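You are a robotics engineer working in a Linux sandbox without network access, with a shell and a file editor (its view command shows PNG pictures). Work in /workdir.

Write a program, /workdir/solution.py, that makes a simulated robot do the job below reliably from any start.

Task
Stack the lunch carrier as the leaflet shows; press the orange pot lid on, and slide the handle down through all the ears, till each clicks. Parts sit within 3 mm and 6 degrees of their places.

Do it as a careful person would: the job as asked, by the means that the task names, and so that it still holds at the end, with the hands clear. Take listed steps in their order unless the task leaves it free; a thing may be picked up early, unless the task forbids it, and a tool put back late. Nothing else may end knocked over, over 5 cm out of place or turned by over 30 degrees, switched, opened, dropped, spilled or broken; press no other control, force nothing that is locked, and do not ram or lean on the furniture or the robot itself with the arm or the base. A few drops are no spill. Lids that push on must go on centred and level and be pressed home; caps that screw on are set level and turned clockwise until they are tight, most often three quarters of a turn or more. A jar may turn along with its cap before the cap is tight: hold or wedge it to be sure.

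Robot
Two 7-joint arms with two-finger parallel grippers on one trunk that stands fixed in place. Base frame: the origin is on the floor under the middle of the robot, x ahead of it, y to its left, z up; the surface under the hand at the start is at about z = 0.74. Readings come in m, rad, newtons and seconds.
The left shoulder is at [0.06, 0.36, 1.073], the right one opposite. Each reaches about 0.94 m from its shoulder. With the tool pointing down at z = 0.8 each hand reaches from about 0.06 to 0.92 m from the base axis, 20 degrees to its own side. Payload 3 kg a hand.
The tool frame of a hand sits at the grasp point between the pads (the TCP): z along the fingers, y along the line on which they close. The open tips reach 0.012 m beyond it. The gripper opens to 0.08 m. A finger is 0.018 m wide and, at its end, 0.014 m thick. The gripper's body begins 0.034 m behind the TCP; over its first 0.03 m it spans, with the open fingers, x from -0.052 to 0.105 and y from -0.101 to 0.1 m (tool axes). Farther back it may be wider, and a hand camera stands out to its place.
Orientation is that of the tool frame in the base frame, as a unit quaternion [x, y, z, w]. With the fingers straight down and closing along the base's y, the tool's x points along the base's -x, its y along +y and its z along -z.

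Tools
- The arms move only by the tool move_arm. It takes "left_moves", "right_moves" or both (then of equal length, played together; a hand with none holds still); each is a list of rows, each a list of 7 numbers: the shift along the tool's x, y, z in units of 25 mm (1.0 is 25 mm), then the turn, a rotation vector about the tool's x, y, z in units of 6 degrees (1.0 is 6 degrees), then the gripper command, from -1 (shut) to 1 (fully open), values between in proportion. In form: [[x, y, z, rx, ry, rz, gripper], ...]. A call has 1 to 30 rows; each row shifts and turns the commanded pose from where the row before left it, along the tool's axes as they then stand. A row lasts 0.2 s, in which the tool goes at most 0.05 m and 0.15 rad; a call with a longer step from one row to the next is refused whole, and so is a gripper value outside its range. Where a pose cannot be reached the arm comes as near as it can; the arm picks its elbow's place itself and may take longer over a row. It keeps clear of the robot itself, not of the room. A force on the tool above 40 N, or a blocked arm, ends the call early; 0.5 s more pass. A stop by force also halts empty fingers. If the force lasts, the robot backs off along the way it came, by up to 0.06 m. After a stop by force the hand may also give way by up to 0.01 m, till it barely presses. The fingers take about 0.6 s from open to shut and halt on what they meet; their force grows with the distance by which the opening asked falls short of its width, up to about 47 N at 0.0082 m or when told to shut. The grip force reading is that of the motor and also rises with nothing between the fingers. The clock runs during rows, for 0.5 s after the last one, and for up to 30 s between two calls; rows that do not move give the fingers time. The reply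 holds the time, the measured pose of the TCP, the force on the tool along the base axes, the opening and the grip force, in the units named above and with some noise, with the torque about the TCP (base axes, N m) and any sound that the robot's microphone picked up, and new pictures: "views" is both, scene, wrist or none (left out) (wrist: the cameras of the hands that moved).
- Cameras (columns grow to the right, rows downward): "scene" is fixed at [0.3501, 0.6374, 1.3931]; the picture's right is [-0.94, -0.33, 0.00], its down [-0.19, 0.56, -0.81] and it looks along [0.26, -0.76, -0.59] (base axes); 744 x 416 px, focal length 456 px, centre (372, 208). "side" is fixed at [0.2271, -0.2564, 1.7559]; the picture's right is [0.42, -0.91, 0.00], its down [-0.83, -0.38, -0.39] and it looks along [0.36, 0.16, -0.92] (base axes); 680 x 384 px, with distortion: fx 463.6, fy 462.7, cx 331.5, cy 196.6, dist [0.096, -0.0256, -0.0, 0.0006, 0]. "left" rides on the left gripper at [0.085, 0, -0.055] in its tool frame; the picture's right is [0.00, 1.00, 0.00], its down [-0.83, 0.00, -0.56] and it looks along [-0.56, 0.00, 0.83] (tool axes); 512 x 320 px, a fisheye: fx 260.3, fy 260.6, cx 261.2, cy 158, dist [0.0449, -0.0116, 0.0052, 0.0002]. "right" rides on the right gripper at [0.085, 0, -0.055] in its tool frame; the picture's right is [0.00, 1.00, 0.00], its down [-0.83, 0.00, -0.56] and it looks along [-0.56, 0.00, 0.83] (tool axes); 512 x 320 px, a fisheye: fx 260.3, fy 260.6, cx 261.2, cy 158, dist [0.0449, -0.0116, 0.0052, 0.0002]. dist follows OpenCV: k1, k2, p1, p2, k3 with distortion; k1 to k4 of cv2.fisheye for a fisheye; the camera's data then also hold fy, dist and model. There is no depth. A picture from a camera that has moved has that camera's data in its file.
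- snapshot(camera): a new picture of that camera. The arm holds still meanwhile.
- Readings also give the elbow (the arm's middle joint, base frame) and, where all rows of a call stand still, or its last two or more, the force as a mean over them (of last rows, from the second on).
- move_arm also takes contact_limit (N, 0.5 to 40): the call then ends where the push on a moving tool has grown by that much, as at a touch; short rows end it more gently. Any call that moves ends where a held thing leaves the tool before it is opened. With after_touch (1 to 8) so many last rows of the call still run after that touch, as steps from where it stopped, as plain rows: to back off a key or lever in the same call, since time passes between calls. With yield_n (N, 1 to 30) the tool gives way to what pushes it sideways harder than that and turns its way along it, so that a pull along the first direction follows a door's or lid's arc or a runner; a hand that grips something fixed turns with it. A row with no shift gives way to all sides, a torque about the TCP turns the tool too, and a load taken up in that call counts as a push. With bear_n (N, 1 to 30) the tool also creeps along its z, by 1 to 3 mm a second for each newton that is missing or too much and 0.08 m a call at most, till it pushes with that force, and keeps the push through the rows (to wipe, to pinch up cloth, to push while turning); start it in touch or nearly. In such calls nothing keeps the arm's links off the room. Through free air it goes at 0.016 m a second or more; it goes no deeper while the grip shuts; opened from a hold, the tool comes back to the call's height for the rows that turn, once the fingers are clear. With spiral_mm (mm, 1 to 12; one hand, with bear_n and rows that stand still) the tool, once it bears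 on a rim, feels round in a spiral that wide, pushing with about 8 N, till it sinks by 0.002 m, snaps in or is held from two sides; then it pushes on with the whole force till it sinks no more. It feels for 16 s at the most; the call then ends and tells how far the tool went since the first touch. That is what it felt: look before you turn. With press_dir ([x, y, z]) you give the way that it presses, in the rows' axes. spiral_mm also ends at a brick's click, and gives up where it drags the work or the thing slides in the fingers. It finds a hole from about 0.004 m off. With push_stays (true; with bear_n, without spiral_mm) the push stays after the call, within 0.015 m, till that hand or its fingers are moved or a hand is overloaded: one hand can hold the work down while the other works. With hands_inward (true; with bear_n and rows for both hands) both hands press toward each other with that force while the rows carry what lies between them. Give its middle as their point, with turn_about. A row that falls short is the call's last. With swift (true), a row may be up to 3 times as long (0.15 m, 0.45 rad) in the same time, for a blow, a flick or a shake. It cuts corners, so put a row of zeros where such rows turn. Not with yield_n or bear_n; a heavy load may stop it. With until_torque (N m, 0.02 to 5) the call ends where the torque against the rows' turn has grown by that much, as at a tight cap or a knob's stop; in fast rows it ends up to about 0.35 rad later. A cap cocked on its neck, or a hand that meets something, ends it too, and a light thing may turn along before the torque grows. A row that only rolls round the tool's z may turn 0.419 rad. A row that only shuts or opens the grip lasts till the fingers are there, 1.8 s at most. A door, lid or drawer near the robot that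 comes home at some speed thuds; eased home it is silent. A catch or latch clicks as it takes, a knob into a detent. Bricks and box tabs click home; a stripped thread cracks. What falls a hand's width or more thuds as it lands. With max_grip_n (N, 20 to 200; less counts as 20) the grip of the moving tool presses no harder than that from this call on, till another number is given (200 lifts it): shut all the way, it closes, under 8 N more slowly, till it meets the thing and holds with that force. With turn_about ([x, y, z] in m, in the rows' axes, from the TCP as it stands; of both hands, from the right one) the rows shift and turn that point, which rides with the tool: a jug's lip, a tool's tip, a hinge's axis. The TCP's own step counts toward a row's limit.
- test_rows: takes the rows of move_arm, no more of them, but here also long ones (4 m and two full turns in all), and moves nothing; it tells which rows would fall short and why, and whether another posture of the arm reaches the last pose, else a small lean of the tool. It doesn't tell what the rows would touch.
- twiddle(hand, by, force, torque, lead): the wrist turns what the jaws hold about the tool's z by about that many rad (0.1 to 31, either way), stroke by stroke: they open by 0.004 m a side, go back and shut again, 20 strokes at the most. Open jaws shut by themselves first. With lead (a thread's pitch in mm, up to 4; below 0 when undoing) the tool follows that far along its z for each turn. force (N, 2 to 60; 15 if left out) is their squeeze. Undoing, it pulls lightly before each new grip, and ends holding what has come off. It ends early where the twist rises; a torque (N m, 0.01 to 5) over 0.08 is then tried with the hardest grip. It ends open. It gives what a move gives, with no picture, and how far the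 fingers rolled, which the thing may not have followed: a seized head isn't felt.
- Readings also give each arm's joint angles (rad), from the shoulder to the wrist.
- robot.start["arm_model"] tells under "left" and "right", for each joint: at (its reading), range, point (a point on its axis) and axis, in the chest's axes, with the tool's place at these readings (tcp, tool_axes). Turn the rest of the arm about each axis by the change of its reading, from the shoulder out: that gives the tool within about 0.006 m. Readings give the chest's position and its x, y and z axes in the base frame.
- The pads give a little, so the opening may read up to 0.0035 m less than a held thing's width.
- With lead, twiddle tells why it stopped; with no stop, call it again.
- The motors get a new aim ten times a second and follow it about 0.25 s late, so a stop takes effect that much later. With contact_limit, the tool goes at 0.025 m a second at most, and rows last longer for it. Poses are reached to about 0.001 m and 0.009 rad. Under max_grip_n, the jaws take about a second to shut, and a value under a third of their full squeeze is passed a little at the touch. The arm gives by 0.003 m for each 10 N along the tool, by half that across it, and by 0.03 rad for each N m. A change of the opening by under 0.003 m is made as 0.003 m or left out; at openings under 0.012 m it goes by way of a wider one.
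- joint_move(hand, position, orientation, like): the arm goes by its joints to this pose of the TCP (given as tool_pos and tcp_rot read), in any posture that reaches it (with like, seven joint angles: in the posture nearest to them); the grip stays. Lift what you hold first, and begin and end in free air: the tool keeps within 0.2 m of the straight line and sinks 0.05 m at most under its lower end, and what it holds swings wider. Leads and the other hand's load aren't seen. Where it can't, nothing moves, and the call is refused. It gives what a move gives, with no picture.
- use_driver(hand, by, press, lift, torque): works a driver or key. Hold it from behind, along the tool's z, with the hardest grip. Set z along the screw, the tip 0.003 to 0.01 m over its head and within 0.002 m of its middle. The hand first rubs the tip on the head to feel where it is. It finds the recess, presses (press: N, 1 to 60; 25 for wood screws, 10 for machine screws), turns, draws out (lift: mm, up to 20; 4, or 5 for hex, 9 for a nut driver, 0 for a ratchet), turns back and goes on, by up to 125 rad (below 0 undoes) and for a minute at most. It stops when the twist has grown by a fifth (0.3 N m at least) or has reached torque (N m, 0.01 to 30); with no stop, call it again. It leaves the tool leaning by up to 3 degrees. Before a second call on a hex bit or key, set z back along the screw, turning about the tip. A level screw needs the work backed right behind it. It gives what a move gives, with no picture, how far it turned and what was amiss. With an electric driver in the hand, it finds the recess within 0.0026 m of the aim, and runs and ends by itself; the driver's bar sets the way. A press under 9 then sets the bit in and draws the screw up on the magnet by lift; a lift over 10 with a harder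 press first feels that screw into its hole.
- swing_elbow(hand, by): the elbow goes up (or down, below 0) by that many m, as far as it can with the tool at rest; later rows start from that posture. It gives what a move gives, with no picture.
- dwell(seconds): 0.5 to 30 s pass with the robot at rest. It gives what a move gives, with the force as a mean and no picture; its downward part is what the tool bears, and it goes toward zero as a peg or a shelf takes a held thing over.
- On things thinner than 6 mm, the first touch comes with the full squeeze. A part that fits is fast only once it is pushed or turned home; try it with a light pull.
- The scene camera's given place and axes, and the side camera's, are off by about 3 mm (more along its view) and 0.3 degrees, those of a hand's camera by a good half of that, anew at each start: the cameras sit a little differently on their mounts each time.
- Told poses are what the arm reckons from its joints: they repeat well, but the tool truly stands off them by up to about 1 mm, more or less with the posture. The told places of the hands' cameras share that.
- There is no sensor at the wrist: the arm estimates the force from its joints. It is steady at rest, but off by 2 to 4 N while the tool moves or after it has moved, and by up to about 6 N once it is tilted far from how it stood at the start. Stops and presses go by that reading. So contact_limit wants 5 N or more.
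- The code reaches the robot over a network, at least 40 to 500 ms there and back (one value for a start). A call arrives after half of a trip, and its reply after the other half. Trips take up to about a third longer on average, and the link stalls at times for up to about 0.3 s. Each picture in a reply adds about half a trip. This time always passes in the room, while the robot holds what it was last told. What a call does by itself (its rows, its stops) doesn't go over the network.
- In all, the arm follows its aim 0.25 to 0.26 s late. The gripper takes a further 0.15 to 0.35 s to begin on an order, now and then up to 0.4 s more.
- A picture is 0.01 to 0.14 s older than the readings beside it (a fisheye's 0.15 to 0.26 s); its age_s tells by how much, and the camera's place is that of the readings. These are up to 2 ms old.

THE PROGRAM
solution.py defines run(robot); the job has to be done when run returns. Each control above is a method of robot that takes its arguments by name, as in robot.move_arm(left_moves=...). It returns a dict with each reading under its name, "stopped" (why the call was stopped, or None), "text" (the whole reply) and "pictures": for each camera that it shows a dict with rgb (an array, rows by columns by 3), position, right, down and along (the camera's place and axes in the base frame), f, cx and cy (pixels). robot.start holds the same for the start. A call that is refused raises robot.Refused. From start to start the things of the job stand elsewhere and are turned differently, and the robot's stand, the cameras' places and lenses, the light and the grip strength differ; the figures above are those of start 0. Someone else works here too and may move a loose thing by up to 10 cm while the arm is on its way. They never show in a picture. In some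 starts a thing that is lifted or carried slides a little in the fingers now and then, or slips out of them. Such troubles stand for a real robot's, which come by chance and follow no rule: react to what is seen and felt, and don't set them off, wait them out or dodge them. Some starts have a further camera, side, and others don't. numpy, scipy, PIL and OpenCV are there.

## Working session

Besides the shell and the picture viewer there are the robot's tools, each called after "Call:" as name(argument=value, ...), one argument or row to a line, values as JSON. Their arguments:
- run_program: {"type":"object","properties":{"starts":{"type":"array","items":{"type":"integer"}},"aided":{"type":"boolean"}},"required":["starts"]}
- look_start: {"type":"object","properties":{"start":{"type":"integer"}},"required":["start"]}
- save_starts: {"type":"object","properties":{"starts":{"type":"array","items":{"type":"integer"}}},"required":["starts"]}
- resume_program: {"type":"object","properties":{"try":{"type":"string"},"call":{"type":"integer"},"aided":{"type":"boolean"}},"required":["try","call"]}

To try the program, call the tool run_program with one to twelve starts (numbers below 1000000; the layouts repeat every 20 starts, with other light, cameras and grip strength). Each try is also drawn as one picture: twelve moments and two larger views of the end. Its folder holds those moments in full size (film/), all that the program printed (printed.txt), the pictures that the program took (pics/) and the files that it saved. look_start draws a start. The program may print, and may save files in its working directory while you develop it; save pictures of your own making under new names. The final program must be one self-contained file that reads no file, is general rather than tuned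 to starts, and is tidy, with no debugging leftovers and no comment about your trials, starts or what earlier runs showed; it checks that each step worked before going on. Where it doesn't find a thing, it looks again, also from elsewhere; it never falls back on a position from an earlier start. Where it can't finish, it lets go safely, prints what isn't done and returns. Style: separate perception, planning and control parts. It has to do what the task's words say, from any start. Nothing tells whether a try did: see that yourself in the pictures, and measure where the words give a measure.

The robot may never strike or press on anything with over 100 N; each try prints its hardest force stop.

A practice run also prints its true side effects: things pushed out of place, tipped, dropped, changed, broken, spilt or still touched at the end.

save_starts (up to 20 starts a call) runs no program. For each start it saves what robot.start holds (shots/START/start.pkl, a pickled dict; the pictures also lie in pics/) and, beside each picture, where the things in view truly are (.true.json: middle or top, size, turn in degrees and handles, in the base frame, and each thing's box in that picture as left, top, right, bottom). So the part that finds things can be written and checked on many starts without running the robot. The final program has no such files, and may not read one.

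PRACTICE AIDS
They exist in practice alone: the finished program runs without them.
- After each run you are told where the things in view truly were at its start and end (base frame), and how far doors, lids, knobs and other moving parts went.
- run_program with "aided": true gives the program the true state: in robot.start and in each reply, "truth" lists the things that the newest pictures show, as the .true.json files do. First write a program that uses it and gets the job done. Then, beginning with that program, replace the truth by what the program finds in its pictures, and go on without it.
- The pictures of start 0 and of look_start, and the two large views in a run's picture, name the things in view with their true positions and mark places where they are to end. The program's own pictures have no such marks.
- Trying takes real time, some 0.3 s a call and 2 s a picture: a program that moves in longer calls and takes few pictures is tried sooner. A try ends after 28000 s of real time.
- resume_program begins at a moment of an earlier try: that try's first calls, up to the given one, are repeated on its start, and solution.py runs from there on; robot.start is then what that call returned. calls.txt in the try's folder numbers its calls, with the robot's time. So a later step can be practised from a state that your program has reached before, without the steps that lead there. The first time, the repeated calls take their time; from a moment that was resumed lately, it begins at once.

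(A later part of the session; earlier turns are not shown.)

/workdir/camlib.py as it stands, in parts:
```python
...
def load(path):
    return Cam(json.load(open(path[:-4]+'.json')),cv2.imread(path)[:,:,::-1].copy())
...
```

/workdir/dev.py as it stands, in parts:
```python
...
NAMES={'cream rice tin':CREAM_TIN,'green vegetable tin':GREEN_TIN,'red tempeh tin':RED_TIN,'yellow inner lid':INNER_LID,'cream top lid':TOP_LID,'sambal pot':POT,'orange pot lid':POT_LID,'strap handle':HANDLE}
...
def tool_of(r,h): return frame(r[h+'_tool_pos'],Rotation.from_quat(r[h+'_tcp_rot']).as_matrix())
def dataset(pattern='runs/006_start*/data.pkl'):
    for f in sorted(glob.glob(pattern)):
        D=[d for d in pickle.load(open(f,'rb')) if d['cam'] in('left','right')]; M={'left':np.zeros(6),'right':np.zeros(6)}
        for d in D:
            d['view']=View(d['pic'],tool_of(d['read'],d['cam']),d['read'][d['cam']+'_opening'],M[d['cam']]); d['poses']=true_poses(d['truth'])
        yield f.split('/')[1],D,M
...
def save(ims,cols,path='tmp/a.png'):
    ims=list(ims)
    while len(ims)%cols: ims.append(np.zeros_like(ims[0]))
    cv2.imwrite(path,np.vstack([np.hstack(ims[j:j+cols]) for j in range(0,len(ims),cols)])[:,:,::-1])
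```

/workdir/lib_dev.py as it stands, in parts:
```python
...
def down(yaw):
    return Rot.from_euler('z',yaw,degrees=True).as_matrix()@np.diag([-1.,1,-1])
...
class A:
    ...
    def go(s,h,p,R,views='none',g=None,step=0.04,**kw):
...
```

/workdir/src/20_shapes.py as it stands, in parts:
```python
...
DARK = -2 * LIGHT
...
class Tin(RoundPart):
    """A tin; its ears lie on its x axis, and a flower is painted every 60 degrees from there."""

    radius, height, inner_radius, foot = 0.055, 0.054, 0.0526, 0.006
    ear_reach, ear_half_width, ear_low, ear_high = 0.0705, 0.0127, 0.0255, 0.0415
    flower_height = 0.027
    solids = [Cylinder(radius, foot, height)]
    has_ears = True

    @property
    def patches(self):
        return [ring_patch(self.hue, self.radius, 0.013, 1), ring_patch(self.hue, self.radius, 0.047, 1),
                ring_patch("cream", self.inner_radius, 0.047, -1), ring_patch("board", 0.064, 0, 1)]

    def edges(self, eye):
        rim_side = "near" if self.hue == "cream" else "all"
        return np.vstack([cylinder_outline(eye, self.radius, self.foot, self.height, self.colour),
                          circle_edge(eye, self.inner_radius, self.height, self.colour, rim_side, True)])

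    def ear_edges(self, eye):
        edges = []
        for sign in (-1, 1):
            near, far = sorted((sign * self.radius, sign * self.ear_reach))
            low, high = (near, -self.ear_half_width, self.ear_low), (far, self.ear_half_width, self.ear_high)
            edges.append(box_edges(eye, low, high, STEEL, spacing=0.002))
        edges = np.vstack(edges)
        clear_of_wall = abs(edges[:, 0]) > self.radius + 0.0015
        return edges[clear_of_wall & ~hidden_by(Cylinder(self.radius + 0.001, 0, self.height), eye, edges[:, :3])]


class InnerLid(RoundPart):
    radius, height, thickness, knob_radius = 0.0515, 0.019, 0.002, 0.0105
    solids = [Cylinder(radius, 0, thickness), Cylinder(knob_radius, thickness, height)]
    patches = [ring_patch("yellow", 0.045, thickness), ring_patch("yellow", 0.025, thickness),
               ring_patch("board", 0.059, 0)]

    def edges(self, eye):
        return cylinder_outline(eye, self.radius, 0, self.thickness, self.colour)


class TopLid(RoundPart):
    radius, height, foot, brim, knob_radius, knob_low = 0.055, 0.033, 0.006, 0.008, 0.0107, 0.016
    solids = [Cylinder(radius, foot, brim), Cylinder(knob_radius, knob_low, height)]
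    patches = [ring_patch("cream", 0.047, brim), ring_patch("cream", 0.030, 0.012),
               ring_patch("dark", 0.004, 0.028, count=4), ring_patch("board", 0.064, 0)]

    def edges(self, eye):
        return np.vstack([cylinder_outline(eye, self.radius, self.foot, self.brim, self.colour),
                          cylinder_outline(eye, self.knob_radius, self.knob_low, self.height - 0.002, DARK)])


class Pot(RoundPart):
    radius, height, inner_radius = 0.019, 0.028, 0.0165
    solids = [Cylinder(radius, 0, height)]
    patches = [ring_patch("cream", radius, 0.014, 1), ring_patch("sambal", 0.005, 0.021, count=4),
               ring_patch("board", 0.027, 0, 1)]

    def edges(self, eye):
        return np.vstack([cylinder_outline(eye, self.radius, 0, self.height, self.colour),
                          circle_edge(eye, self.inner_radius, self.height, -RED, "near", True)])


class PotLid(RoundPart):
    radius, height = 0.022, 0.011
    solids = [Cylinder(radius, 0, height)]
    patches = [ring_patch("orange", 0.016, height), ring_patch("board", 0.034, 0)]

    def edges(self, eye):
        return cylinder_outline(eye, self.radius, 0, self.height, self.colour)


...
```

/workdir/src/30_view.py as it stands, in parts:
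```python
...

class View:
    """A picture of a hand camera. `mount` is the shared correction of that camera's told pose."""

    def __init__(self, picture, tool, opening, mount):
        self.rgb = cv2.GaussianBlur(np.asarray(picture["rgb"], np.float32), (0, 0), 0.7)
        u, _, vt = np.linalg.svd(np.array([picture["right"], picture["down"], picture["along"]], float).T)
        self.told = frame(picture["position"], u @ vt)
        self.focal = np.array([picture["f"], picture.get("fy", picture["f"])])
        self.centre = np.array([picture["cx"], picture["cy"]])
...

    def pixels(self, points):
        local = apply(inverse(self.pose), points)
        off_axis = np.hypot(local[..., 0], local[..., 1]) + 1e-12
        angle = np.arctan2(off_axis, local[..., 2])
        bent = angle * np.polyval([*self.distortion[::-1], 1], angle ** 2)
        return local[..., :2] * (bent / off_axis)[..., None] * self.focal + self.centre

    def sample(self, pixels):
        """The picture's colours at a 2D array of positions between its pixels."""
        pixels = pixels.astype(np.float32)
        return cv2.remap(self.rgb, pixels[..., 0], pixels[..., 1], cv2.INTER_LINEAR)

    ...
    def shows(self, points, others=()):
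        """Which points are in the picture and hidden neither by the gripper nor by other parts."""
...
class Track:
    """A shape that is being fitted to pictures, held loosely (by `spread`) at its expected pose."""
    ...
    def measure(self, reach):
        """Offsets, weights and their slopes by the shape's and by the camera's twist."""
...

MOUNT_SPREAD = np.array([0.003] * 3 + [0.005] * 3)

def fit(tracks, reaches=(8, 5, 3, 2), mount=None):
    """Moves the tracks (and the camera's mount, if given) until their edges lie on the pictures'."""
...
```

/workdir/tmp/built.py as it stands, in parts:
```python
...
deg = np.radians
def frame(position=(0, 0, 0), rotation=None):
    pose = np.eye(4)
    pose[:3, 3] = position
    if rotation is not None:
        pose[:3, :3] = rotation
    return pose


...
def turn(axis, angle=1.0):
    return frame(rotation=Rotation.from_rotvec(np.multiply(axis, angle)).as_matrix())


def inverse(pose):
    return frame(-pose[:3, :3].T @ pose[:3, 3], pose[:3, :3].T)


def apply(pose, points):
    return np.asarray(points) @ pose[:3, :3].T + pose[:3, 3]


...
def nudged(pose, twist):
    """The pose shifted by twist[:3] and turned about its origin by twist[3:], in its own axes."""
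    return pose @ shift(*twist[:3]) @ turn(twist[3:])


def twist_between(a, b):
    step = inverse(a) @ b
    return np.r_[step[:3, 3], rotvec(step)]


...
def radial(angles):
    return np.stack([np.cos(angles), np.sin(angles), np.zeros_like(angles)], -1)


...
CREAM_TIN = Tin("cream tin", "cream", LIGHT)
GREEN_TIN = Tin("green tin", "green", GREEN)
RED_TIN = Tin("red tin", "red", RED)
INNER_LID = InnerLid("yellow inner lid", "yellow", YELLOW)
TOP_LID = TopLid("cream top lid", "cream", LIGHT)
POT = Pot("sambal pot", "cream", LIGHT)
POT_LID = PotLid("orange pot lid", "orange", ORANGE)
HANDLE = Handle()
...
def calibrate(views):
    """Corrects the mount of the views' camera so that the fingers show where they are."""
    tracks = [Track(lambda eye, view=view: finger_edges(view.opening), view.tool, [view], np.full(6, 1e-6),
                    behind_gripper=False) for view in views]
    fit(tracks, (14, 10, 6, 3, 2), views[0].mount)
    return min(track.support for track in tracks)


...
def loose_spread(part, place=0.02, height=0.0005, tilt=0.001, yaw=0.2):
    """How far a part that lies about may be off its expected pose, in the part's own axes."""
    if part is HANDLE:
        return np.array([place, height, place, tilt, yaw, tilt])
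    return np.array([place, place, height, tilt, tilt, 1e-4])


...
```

View /workdir/tmp/a.png

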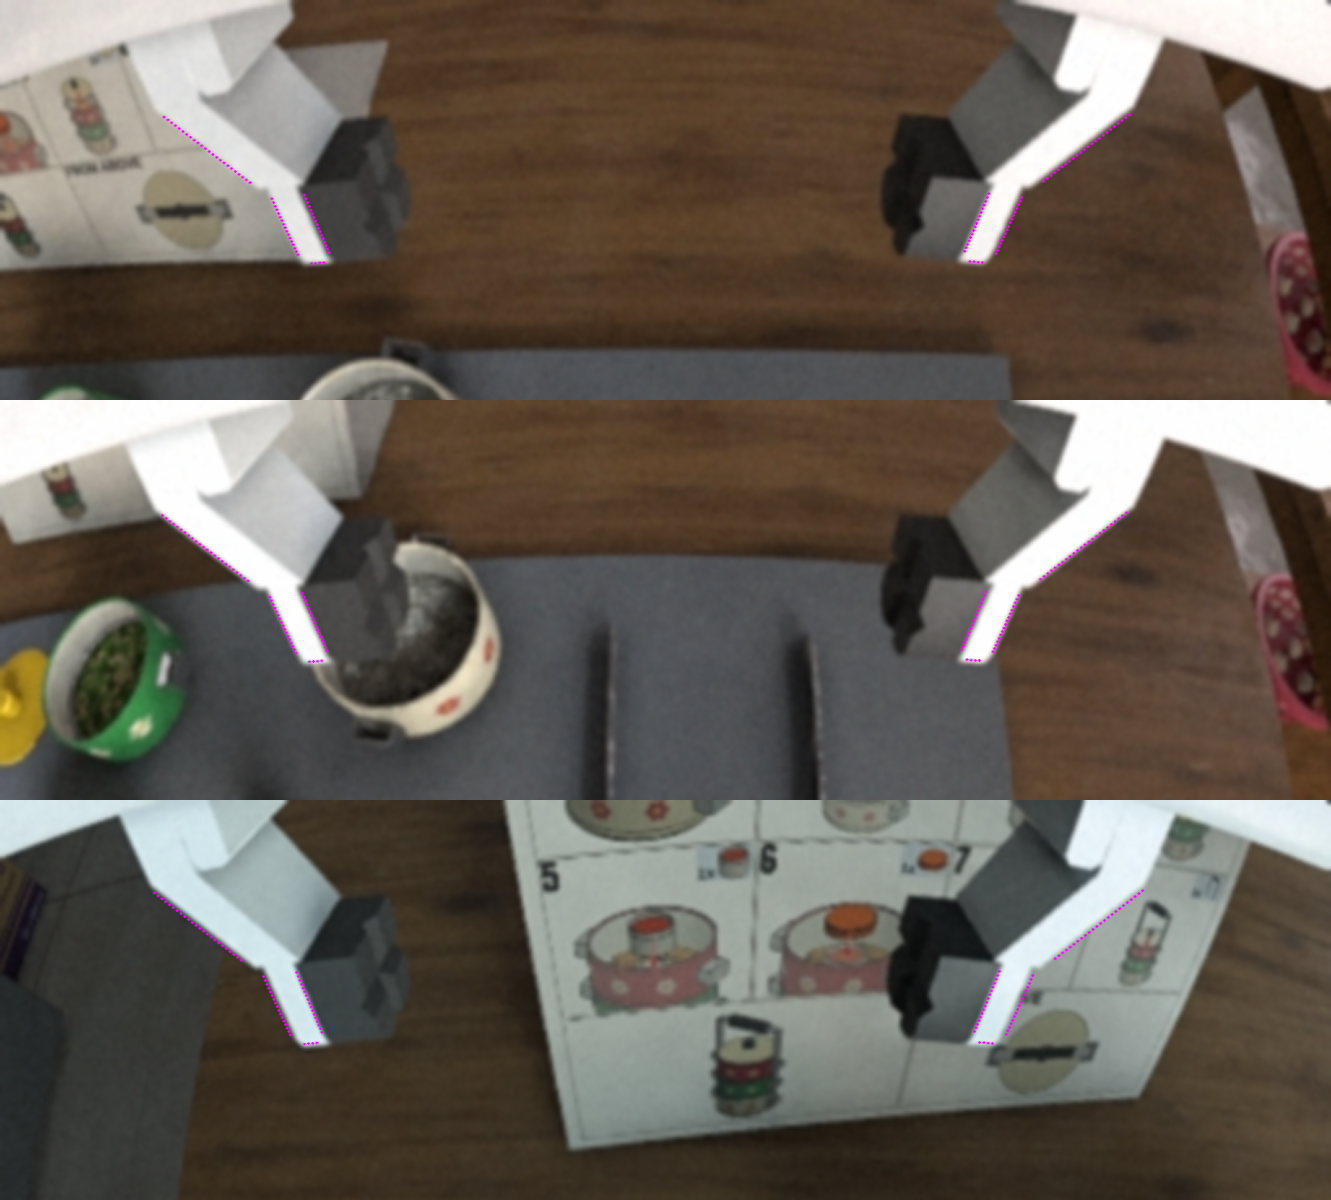

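```bash
cd /workdir && python - <<'E'
s=open('src/30_view.py').read()
a=s.index('class View:'); b=s.index('    def pixels')
s=s[:a]+'''def camera_pose(picture):
    u, _, vt = np.linalg.svd(np.array([picture["right"], picture["down"], picture["along"]], float).T)
    return frame(picture["position"], u @ vt)


class View:
    """A picture of a hand camera.

    `in_tool` is the camera's told pose in the tool frame, `mount` the correction of that pose,
    which all pictures of one camera share.
    """

    def __init__(self, picture, in_tool, mount, opening):
        self.rgb = cv2.GaussianBlur(np.asarray(picture["rgb"], np.float32), (0, 0), 0.7)
        self.told = camera_pose(picture)
        self.tool = self.told @ inverse(in_tool)
        self.focal = np.array([picture["f"], picture.get("fy", picture["f"])])
        self.centre = np.array([picture["cx"], picture["cy"]])
        self.distortion = np.array(picture.get("dist", np.zeros(4)), float)[:4]
        self.opening, self.mount = opening, mount
        self._free = None

    @property
    def pose(self):
        return nudged(self.told, self.mount)

'''+s[b:]
s=s.replace("MOUNT_SPREAD = np.array([0.003] * 3 + [0.005] * 3)","MOUNT_SPREAD = np.array([0.001] * 3 + [0.002] * 3)")
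open('src/30_view.py','w').write(s)
s=open('dev.py').read()
s=s.replace('''        for d in D:
            d['view']=View(d['pic'],tool_of(d['read'],d['cam']),d['read'][d['cam']+'_opening'],M[d['cam']]);''','''        IT={d['cam']:inverse(tool_of(d['read'],d['cam']))@camera_pose(d['pic']) for d in D if d['tag']=='start'}
        for d in D:
            d['it']=IT[d['cam']]; d['view']=View(d['pic'],IT[d['cam']],M[d['cam']],d['read'][d['cam']+'_opening']);''')
open('dev.py','w').write(s)
E
cat > t11.py <<'E'
from dev import *
for name,D,M in dataset():
    out=name
    for h in M:
        V=[d['view'] for d in D if d['tag']=='survey' and d['cam']==h]
        s=calibrate(V); m=M[h].copy(); M[h][:]=0; s2=calibrate([d['view'] for d in D if d['tag']=='start' and d['cam']==h]); out+=f' {h} {s:.2f} {m*1000} {s2:.2f} {np.abs(M[h]-m).max()*1000:.2f}'
    print(out)
print(D[0]['it']*1000,D[1]['it']*1000)
for d in D: print(d['tag'],twist_between(d['view'].tool,tool_of(d['read'],d['cam']))*1000,d['pic'].get('age_s'))
E
python t11.py
```

```text
006_start20 left 0.87 [-0.75 -1.79 -0.84  0.23 -0.68 -0.66] 0.91 0.30 right 0.78 [ 0.22  0.36 -0.73 -0.46  0.72  1.35] 0.85 0.79
006_start21 left 0.84 [ 1.95 -0.5   0.13 -0.22  1.09 -0.23] 0.85 0.20 right 0.89 [-0.73  1.34 -0.95 -0.72  0.51  1.87] 0.88 1.22
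006_start22 left 0.80 [ 0.36 -1.56  1.11  0.23  0.68  0.7 ] 0.82 0.14 right 0.68 [ 0.4  -0.21  1.87 -0.21  1.27  2.06] 0.72 0.69
006_start23 left 0.94 [-1.33  1.11  0.22 -0.62 -0.82 -0.25] 0.96 0.32 right 0.93 [-0.86 -0.46 -1.08 -0.22 -0.24  0.52] 0.91 0.42
006_start24 left 0.93 [ 1.3  -0.12 -0.44 -0.21  0.18 -1.4 ] 0.96 0.25 right 0.91 [ 0.77  0.73 -2.48 -0.61  0.29 -0.21] 0.81 0.49
006_start25 left 0.88 [ 1.03  0.35  1.14 -0.36  0.31 -0.89] 0.94 0.34 right 0.90 [-0.16 -0.76  0.17 -0.14 -0.27 -0.59] 0.91 0.60
006_start26 left 0.83 [ 0.12  0.88  0.28 -0.5  -0.59 -1.53] 0.86 0.32 right 0.89 [-0.65  1.09 -0.81 -0.56 -0.08  0.57] 0.85 0.33
006_start27 left 0.93 [ 1.23 -1.45  4.15  0.29  1.81  2.44] 0.81 2.43 right 0.88 [-0.31 -2.56 -0.7   0.38 -0.02  0.19] 0.93 0.19
006_start28 left 0.82 [ 0.38 -1.1   1.27  0.03  0.78  0.89] 0.77 0.25 right 0.76 [-0.27  0.87 -2.47 -0.64 -0.05  0.33] 0.94 0.55
006_start29 left 0.96 [-1.06 -0.28 -2.73 -0.38 -0.46  0.13] 0.93 0.36 right 0.86 [-0.05 -1.97  0.08  0.21 -0.5  -0.57] 0.94 0.68
006_start32 left 0.91 [ 1.45 -1.6  -0.13  0.18  0.71 -0.65] 0.84 0.55 right 0.93 [-0.58 -0.61 -0.77 -0.22 -0.32 -0.09] 0.92 0.52
006_start34 left 0.93 [-0.5  -1.2  -1.62 -0.06 -0.47 -0.47] 0.91 0.42 right 0.94 [-0.83  1.36  0.9  -0.71 -0.82 -0.82] 0.93 0.59
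[[  -0.7  -827.25 -561.83   84.8 ]
 [1000.     -0.09   -1.12    0.7 ]
 [   0.88 -561.83  827.25  -55.  ]
 [   0.      0.      0.   1000.  ]] [[  -0.38 -827.56 -561.37   84.5 ]
 [1000.     -0.13   -0.49    0.9 ]
 [   0.33 -561.37  827.56  -55.6 ]
 [   0.      0.      0.   1000.  ]]
start [0. 0. 0. 0. 0. 0.] 0.178
start [0. 0. 0. 0. 0. 0.] 0.231
survey [ 0.32 -0.01  0.01  0.87  0.54 -0.55] 0.22
survey [ 1.25 -0.26 -0.96  2.16 -2.94  0.24] 0.21
survey [ 0.12  0.11  0.11  0.54  0.51 -0.8 ] 0.236
survey [ 0.03 -0.03  0.18  0.78  0.02  0.83] 0.208
strap handle [-1.13 -0.17 -0.4  -0.92 -0.36  0.05] 0.193
orange pot lid [ 0.01  0.58 -0.03  1.09  0.02 -1.19] 0.189
sambal pot [ 0.13 -0.16 -0.45  0.75  0.58 -0.48] 0.21
cream rice tin [-0.55  0.69  0.26 -0.78  1.68  1.12] 0.186
cream rice tin [-0.03  0.2  -0.08  0.23  1.13 -1.7 ] 0.183
red tempeh tin [ 0.71  1.03 -0.2   1.19  0.51 -3.05] 0.236
green vegetable tin [-2.13  0.11  0.05  0.47  0.79  1.2 ] 0.229
yellow inner lid [ 0.   -0.74  0.05 -1.69  0.13  4.37] 0.235
cream top lid [ 0.24 -0.1   0.2  -0.59 -1.55 -1.63] 0.234
```

```bash
cd /workdir && cat > t12.py <<'E'
from dev import *
for i in range(8):
    s=pickle.load(open(f'shots/{i}/start.pkl','rb'))
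    print(i,[(inverse(tool_of(s,h))@camera_pose(s['pictures'][h]))[:3,3]*1000 for h in('left','right')],s['left_tool_pos'],s['left_tcp_rot'],s['pictures']['left']['position'],s['pictures']['left']['along'])
for name,D,M in dataset():
    print(name,D[0]['it'][:3,3]*1000,D[1]['it'][:3,3]*1000,D[0]['read']['left_tool_pos'],D[0]['pic']['position'],D[0]['read']['time'])
E
python t12.py
```

```text
0 [array([ 84.49,   1.1 , -55.67]), array([ 85. ,   0.4, -55.1])] [0.4804, 0.068, 1.0191] [0.0, 1.0, 0.0, 0.001] [0.4  0.07 1.07] [ 0.56  0.   -0.83]
1 [array([ 84.8,  -0.4, -55.5]), array([ 85.1,  -0.3, -55. ])] [0.6004, 0.2279, 1.0379] [0.0, 1.0, 0.0, 0.0] [0.52 0.23 1.09] [ 0.56 -0.   -0.83]
2 [array([ 86.3,   0.6, -55.7]), array([ 85.49,   0.2 , -54.97])] [0.4094, 0.0326, 1.1072] [0.0, 1.0, 0.0, 0.0] [0.32 0.03 1.16] [ 0.56  0.   -0.83]
3 [array([ 86. ,   1.4, -55.5]), array([ 85.4,   0.6, -55.1])] [0.407, 0.0535, 1.0865] [0.0, 1.0, 0.0, 0.0] [0.32 0.05 1.14] [ 0.56 -0.   -0.83]
4 [array([ 83.9,   0.9, -55.6]), array([ 84.6,   0.4, -55.1])] [0.6492, 0.2179, 1.0904] [0.0, 1.0, 0.0, 0.0] [0.57 0.22 1.15] [ 0.56 -0.   -0.83]
5 [array([ 84.1,  -0.1, -55.7]), array([ 84.4,  -0.1, -55. ])] [0.6349, 0.2529, 1.0841] [0.0, 1.0, 0.0, 0.0] [0.55 0.25 1.14] [ 0.56  0.   -0.83]
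6 [array([ 85.1,   1.5, -56. ]), array([ 85.  ,   0.59, -54.7 ])] [0.5848, 0.11, 1.0398] [0.0, 1.0, 0.0, 0.0] [0.5  0.11 1.1 ] [ 0.56 -0.   -0.83]
7 [array([ 85.6,   0.7, -55.8]), array([ 85.5 ,   0.43, -54.7 ])] [0.5181, 0.1898, 1.083] [0.0, 1.0, 0.0, 0.0] [0.43 0.19 1.14] [ 0.56 -0.   -0.83]
006_start20 [ 84.49   0.37 -54.67] [ 84.29   1.1  -55.37] [0.6374, 0.1134, 1.0396] [ 0.37 -0.32  1.08] 0.0
006_start21 [ 85.5  -0.4 -55.1] [ 85.8  -1.  -55.9] [0.5945, 0.175, 1.0918] [ 0.5  -0.33  1.11] 0.0
006_start22 [ 84.89  -0.53 -54.67] [ 84.8   -1.12 -55.5 ] [0.5357, 0.0237, 1.0004] [ 0.4  -0.37  1.08] 0.0
006_start23 [ 85.7    0.47 -54.9 ] [ 85.6   1.  -55.6] [0.4804, 0.0663, 1.043] [ 0.34 -0.31  1.14] 0.0
006_start24 [ 85.41  -0.39 -54.83] [ 85.3  -1.1 -55.5] [0.5602, 0.219, 1.0125] [ 0.55 -0.26  1.15] 0.0
006_start25 [ 85.3  -0.4 -55.1] [ 86.1   -0.23 -55.5 ] [0.5126, 0.1734, 1.0086] [ 0.56 -0.23  1.13] 0.0
006_start26 [ 85.6  -0.1 -55. ] [ 86.4   -0.83 -55.4 ] [0.5611, 0.1565, 1.098] [ 0.49 -0.37  1.07] 0.0
006_start27 [ 84.5   -0.13 -55.2 ] [ 83.9  -0.2 -55.5] [0.6016, 0.2522, 1.0596] [ 0.5  -0.33  1.08] 0.0
006_start28 [ 84.59   0.2  -55.07] [ 84.1   0.3 -55.3] [0.5204, 0.2075, 1.0808] [ 0.42 -0.29  1.07] 0.0
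006_start29 [ 85.1   0.4 -54.7] [ 85.3    0.63 -55.5 ] [0.4798, 0.0687, 1.0358] [ 0.35 -0.36  1.14] 0.0
006_start32 [ 84.7   0.2 -54.8] [ 84.    0.5 -55.4] [0.5794, 0.1112, 1.0971] [ 0.39 -0.35  1.08] 0.0
006_start34 [ 84.8   0.7 -55. ] [ 84.5   0.9 -55.6] [0.4059, 0.062, 1.0816] [ 0.41 -0.35  1.13] 0.0
```

```bash
cd /workdir && cat > tmp/exp.py <<'E'
def run(robot):
    a=A(robot); import io,contextlib
    np.set_printoptions(precision=1,suppress=True,linewidth=200)
    def rel(r,h):
        p,R=pose(r,h); c=r['pictures'][h]; C=np.array([c['right'],c['down'],c['along']]).T
        return R.T@(np.array(c['position'])-p)*1000-[85,0,-55], (R.T@C)[[0,2],0]*1000, (R.T@C)[0,2]*1000
    h='left'
    print(rel(robot.start,h))
    for p,y in (([0.6,0.2,0.95],0),([0.45,0.3,0.92],-90),([0.7,0.1,0.92],60),([0.7,0.1,0.90],60),([0.5,0.4,1.0],0)):
        with contextlib.redirect_stdout(io.StringIO()): r=a.go(h,p,down(y),views='wrist')
        P=[pose(r,h)[0]]; out=[rel(r,h)]
        for k in range(3):
            r=a.r=robot.move_arm(left_moves=[[0,0,0,0,0,0,1]],views='wrist' if k==2 else 'none'); P.append(pose(r,h)[0])
        out.append(rel(r,h))
        print(((np.array(P)-p)*1000).round(1).tolist(),r['time']); print('   ',*out[0],'|',*out[1])
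E
cat lib_dev.py tmp/exp.py > solution.py
```

```text
(no output)
```

Call:
run_program(
  starts=[1],
  aided=true,
)

```text
start 1: the program ran to its end; ended at 28 s after 20 calls; force stops 0; side effects: none; picture: runs/007_start1/film.png
truly, at the start (base frame, m): cream rice tin middle [0.656, -0.118, 0.779], turned -10.0 degrees; green vegetable tin middle [0.646, 0.122, 0.779], turned -90.0 degrees; yellow inner lid middle [0.647, 0.277, 0.761], turned -90.0 degrees; red tempeh tin middle [0.468, 0.104, 0.779], turned -95.0 degrees; sambal pot middle [0.531, -0.029, 0.766], turned 118.0 degrees; cream top lid middle [0.442, 0.287, 0.768], turned 143.0 degrees; orange pot lid middle [0.492, -0.159, 0.757], turned 143.0 degrees; strap handle middle [0.569, -0.308, 0.76], turned -90.0 degrees; lunch carrier leaflet middle [0.911, 0.154, 0.873], turned -94.0 degrees; grey work board middle [0.56, -0.078, 0.746], turned -90.0 degrees
truly, at the end (base frame, m): cream rice tin middle [0.656, -0.118, 0.779], turned -10.0 degrees; green vegetable tin middle [0.646, 0.122, 0.779], turned -90.0 degrees; yellow inner lid middle [0.647, 0.277, 0.761], turned -90.0 degrees; red tempeh tin middle [0.468, 0.104, 0.779], turned -95.0 degrees; sambal pot middle [0.531, -0.029, 0.766], turned 118.0 degrees; cream top lid middle [0.442, 0.287, 0.768], turned 143.0 degrees; orange pot lid middle [0.492, -0.159, 0.757], turned 143.0 degrees; strap handle middle [0.569, -0.308, 0.76], turned -90.0 degrees; grey work board middle [0.56, -0.078, 0.746], turned -90.0 degrees
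(array([-0.2, -0.4, -0.5]), array([-1.6,  0.3]), np.float64(-562.3000000000001))
[[0.0, -0.4, 0.3], [0.1, 0.0, 0.1], [0.1, 0.0, 0.1], [0.1, 0.0, 0.1]] 4.1
    [-0.3 -0.9 -0.3] [-0.5 -0.3] -562.6012747987252 | [-0.2 -0.6 -0.3] [-1.8  0.6] -562.6
[[0.1, -0.1, 0.2], [0.1, 0.0, 0.1], [0.1, 0.0, 0.1], [0.1, 0.0, 0.1]] 10.4
    [-0.7  0.5 -0.4] [-1.2 -0.3] -562.4002096624795 | [-0.8  0.7 -0.4] [-3.1  0.8] -562.3986844079536
[[0.0, -0.1, -0.7], [-0.3, 0.0, -0.3], [-0.3, -0.1, -0.4], [-0.3, 0.0, -0.4]] 18.3
    [ 0.4 -0.9 -0.2] [-1.7  1.2] -561.5541072864688 | [ 0.6 -0.7 -0.3] [-1.8  0.8] -562.3466340060983
[[-0.1, 0.0, -0.1], [-0.1, 0.0, 0.0], [-0.1, 0.0, 0.0], [-0.1, 0.0, -0.1]] 22.3
    [ 0.6 -0.8 -0.5] [-1.3  0.4] -562.405596008657 | [ 0.6 -0.8 -0.6] [-1.4  0.7] -562.5557909109655
[[-2.4, -1.2, -0.9], [-1.7, -1.2, -0.5], [-1.7, -1.3, -0.5], [-1.7, -1.3, -0.5]] 28.0
    [-0.3 -0.6 -0.4] [-2.3  0.2] -562.6579567351683 | [-0.3 -0.3 -0.3] [-1.9 -0.6] -561.9001831968858
```

```bash
cd /workdir
python - <<'E'
s=open('src/30_view.py').read()
s=s.replace('''    def __init__(self, picture, in_tool, mount, opening):''','''    def __init__(self, picture, tool_position, in_tool, mount, opening):''')
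s=s.replace('''        self.told = camera_pose(picture)
        self.tool = self.told @ inverse(in_tool)
''','''        self.tool = frame(tool_position, (camera_pose(picture) @ inverse(in_tool))[:3, :3])
        self.told = self.tool @ in_tool
''')
open('src/30_view.py','w').write(s)
s=open('dev.py').read()
s=s.replace("d['view']=View(d['pic'],IT[d['cam']],","IT[d['cam']][:3,3]=(0.085,0,-0.055); d['view']=View(d['pic'],(camera_pose(d['pic'])@inverse(IT[d['cam']]))[:3,3],IT[d['cam']],")
s+='''
def calibrated(pattern='runs/006_start*/data.pkl'):
    for name,D,M in dataset(pattern):
        for h in M: calibrate([d['view'] for d in D if d['tag'] in('start','survey') and d['cam']==h])
        for d in D: d['view']._free=None
        yield name,D,M
'''
open('dev.py','w').write(s)
E
sed -i 's/^for pri in.*/for pri in ([0.001]*3+[0.002]*3,[0.002]*3+[0.004]*3):/' t10.py; python t10.py
cat > t13.py <<'E'
from dev import *
H={}
for name,D,M in calibrated():
    for d in D:
        p=NAMES.get(d['tag'])
        if p in d['poses']: H.setdefault(p,[]).append(d)
def cost(p):
    c=0
    for d in H[p]:
        t=Track(p.edges,d.get('fit',d['poses'][p]),[d['view']],loose_spread(p,height=0.00001,tilt=1e-5),[(q,U) for q,U in d['poses'].items() if q is not p]); fit([t],(3,2) if 'fit' in d else (8,5,3,2)); d.setdefault('fit',t.pose)
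        f=t.measure(3); c+=np.mean(f[:,1]/(1+(f[:,0]/0.7)**2))
    return c/len(H[p])
for p,attrs in ((CREAM_TIN,'radius inner_radius foot'),(GREEN_TIN,'radius inner_radius foot'),(RED_TIN,'radius inner_radius foot'),(INNER_LID,'radius thickness'),(TOP_LID,'radius foot brim knob_radius knob_low height'),(POT,'radius inner_radius height'),(POT_LID,'radius height'),(HANDLE,'half_span half_width strap')):
    c0=best=cost(p)
    for step in (0.0008,0.0004,0.0002,0.0001):
        for a in attrs.split():
            for sg in (1,-1):
                while True:
                    setattr(p,a,getattr(p,a)+sg*step); c=cost(p)
                    if c>best+1e-4: best=c
                    else: setattr(p,a,getattr(p,a)-sg*step); break
    print(p,round(c0,3),round(best,3),{a:round(getattr(p,a)*1000,1) for a in attrs.split()},flush=True)
E
python t13.py
```

```text
[0.001, 0.001, 0.001, 0.002, 0.002, 0.002] 0.6829551980167778
  survey             [-1.37 -0.28  0.    0.95  0.93] [1.49 1.21 0.   0.16 0.19] [0.   0.13]
  handle             [-1.37  0.03  0.01  0.63  1.  ] [0.59 0.81 1.74 0.08 0.  ] [0.5 1. ]
  orange pot lid     [-0.36 -0.11 -2.48  0.96  1.  ] [0.59 0.69 0.46 0.02 0.  ] [0.92 1.  ]
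  sambal pot         [ 0.24  0.12 -0.75  0.97  1.  ] [0.51 0.93 0.57 0.01 0.  ] [0.95 1.  ]
  cream tin          [ 0.97 -0.38 -0.29  0.92  0.99] [0.82 0.88 0.45 0.02 0.01] [0.89 0.97]
  red tin            [ 0.7  -0.75 -0.69  0.72  0.98] [1.01 0.7  0.68 0.03 0.02] [0.68 0.94]
  green tin          [ 0.77 -0.14 -0.22  0.73  0.97] [1.12 0.95 0.44 0.04 0.02] [0.68 0.94]
  yellow inner lid   [0.85 0.06 0.9  0.99 1.  ] [0.82 1.2  0.29 0.   0.  ] [0.98 1.  ]
  cream top lid      [ 0.87 -0.05 -0.11  0.98  1.  ] [1.13 1.2  0.5  0.01 0.  ] [0.96 1.  ]
[0.002, 0.002, 0.002, 0.004, 0.004, 0.004] 0.6910008839100933
  survey             [-0.92 -0.14  0.    0.95  0.93] [1.51 1.12 0.   0.16 0.19] [0.   0.13]
  handle             [-1.42  0.06 -0.2   0.64  1.  ] [0.65 0.78 1.26 0.07 0.  ] [0.53 1.  ]
  orange pot lid     [-0.37 -0.03 -2.28  0.97  1.  ] [0.59 0.59 0.41 0.02 0.  ] [0.94 1.  ]
  sambal pot         [ 0.2   0.2  -0.59  0.97  1.  ] [0.52 0.89 0.52 0.01 0.  ] [0.95 1.  ]
  cream tin          [ 0.95 -0.3  -0.06  0.91  0.99] [0.83 0.85 0.42 0.02 0.01] [0.87 0.96]
  red tin            [ 0.65 -0.77 -0.6   0.73  0.98] [1.02 0.73 0.63 0.05 0.02] [0.7  0.94]
  green tin          [ 0.76 -0.18 -0.15  0.74  0.97] [1.13 0.99 0.47 0.06 0.02] [0.68 0.94]
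  yellow inner lid   [0.79 0.03 1.05 0.99 1.  ] [0.84 1.16 0.32 0.   0.  ] [0.98 1.  ]
  cream top lid      [ 0.81 -0.07  0.04  0.98  1.  ] [1.13 1.15 0.55 0.01 0.  ] [0.95 1.  ]
cream tin 0.759 0.784 {'radius': 55.0, 'inner_radius': 52.6, 'foot': 7.6}
green tin 0.578 0.613 {'radius': 55.0, 'inner_radius': 52.1, 'foot': 9.3}
red tin 0.588 0.61 {'radius': 55.0, 'inner_radius': 52.3, 'foot': 8.1}
yellow inner lid 0.722 0.904 {'radius': 51.5, 'thickness': 2.8}
cream top lid 0.832 0.883 {'radius': 55.0, 'foot': 6.8, 'brim': 8.0, 'knob_radius': 10.7, 'knob_low': 16.4, 'height': 32.2}
sambal pot 0.775 0.845 {'radius': 19.0, 'inner_radius': 16.7, 'height': 27.4}
orange pot lid 0.592 0.833 {'radius': 21.3, 'height': 11.6}
handle 0.51 0.514 {'half_span': 62.5, 'half_width': 7.1, 'strap': 3.2}
```

```bash
cd /workdir && python - <<'E'
s=open('src/20_shapes.py').read()
s=s.replace("0.055, 0.054, 0.0526, 0.006","0.055, 0.054, 0.0524, 0.008").replace("0.0515, 0.019, 0.002, 0.0105","0.0515, 0.019, 0.0028, 0.0105")
s=s.replace("0.055, 0.033, 0.006, 0.008, 0.0107, 0.016","0.055, 0.033, 0.0068, 0.008, 0.0107, 0.0164").replace("self.height - 0.002, DARK","self.height - 0.0028, DARK")
s=s.replace("0.019, 0.028, 0.0165","0.019, 0.0275, 0.0167").replace("radius, height = 0.022, 0.011","radius, height = 0.0213, 0.0115")
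open('src/20_shapes.py','w').write(s)
s=open('src/30_view.py').read()
s=s.replace("[0.001] * 3 + [0.002] * 3","[0.002] * 3 + [0.004] * 3")
open('src/30_view.py','w').write(s)
E
cat > t14.py <<'E'
from dev import *
A={};single=[]
ang,zz=np.meshgrid(deg(np.arange(-30,150,0.125)),np.arange(0.056,0.002,-0.00012))
for name,D,M in calibrated():
    for d in D:
        v=d['view']
        if d['tag']=='start': continue
        for p in (CREAM_TIN,GREEN_TIN,RED_TIN):
            if name in('006_start22','006_start28'): continue
            T=d['poses'][p]; o=[(q,U) for q,U in d['poses'].items() if q is not p]
            if np.linalg.norm(v.pose[:3,3]-T[:3,3])>0.3: continue
            t=Track(p.edges,T,[v],loose_spread(p,height=0.0003),o); fit([t],(8,5,3,2))
            if t.share<0.6 or t.support<0.5: continue
            for fl in (0,np.pi):
                U=t.pose@turn(Z,fl); n=radial(ang)@U[:3,:3].T; P=apply(U,0.055*radial(ang)+zz[...,None]*Z)
                e=v.pose[:3,3]-P; w=np.clip((n*e).sum(-1)/np.linalg.norm(e,axis=-1)-0.25,0,1)*v.shows(P.reshape(-1,3),o).reshape(ang.shape)
                a=A.setdefault(p,[0,0]); a[0]+=v.sample(v.pixels(P))*w[...,None]; a[1]+=w
ims=[np.clip(a[0]/(a[1][...,None]+1e-6)*1.5,0,255).astype(np.uint8) for a in A.values()]
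for im in ims:
    for k in range(0,1440,80): cv2.line(im,(k,0),(k,25 if (k-240)%480 else 450),(255,255,0))
    for z in range(10,60,10): cv2.line(im,(0,int((56-z)/0.12)),(20,int((56-z)/0.12)),(255,255,0))
save(ims,1)
E
python t14.py
```

```text
(no output)
```

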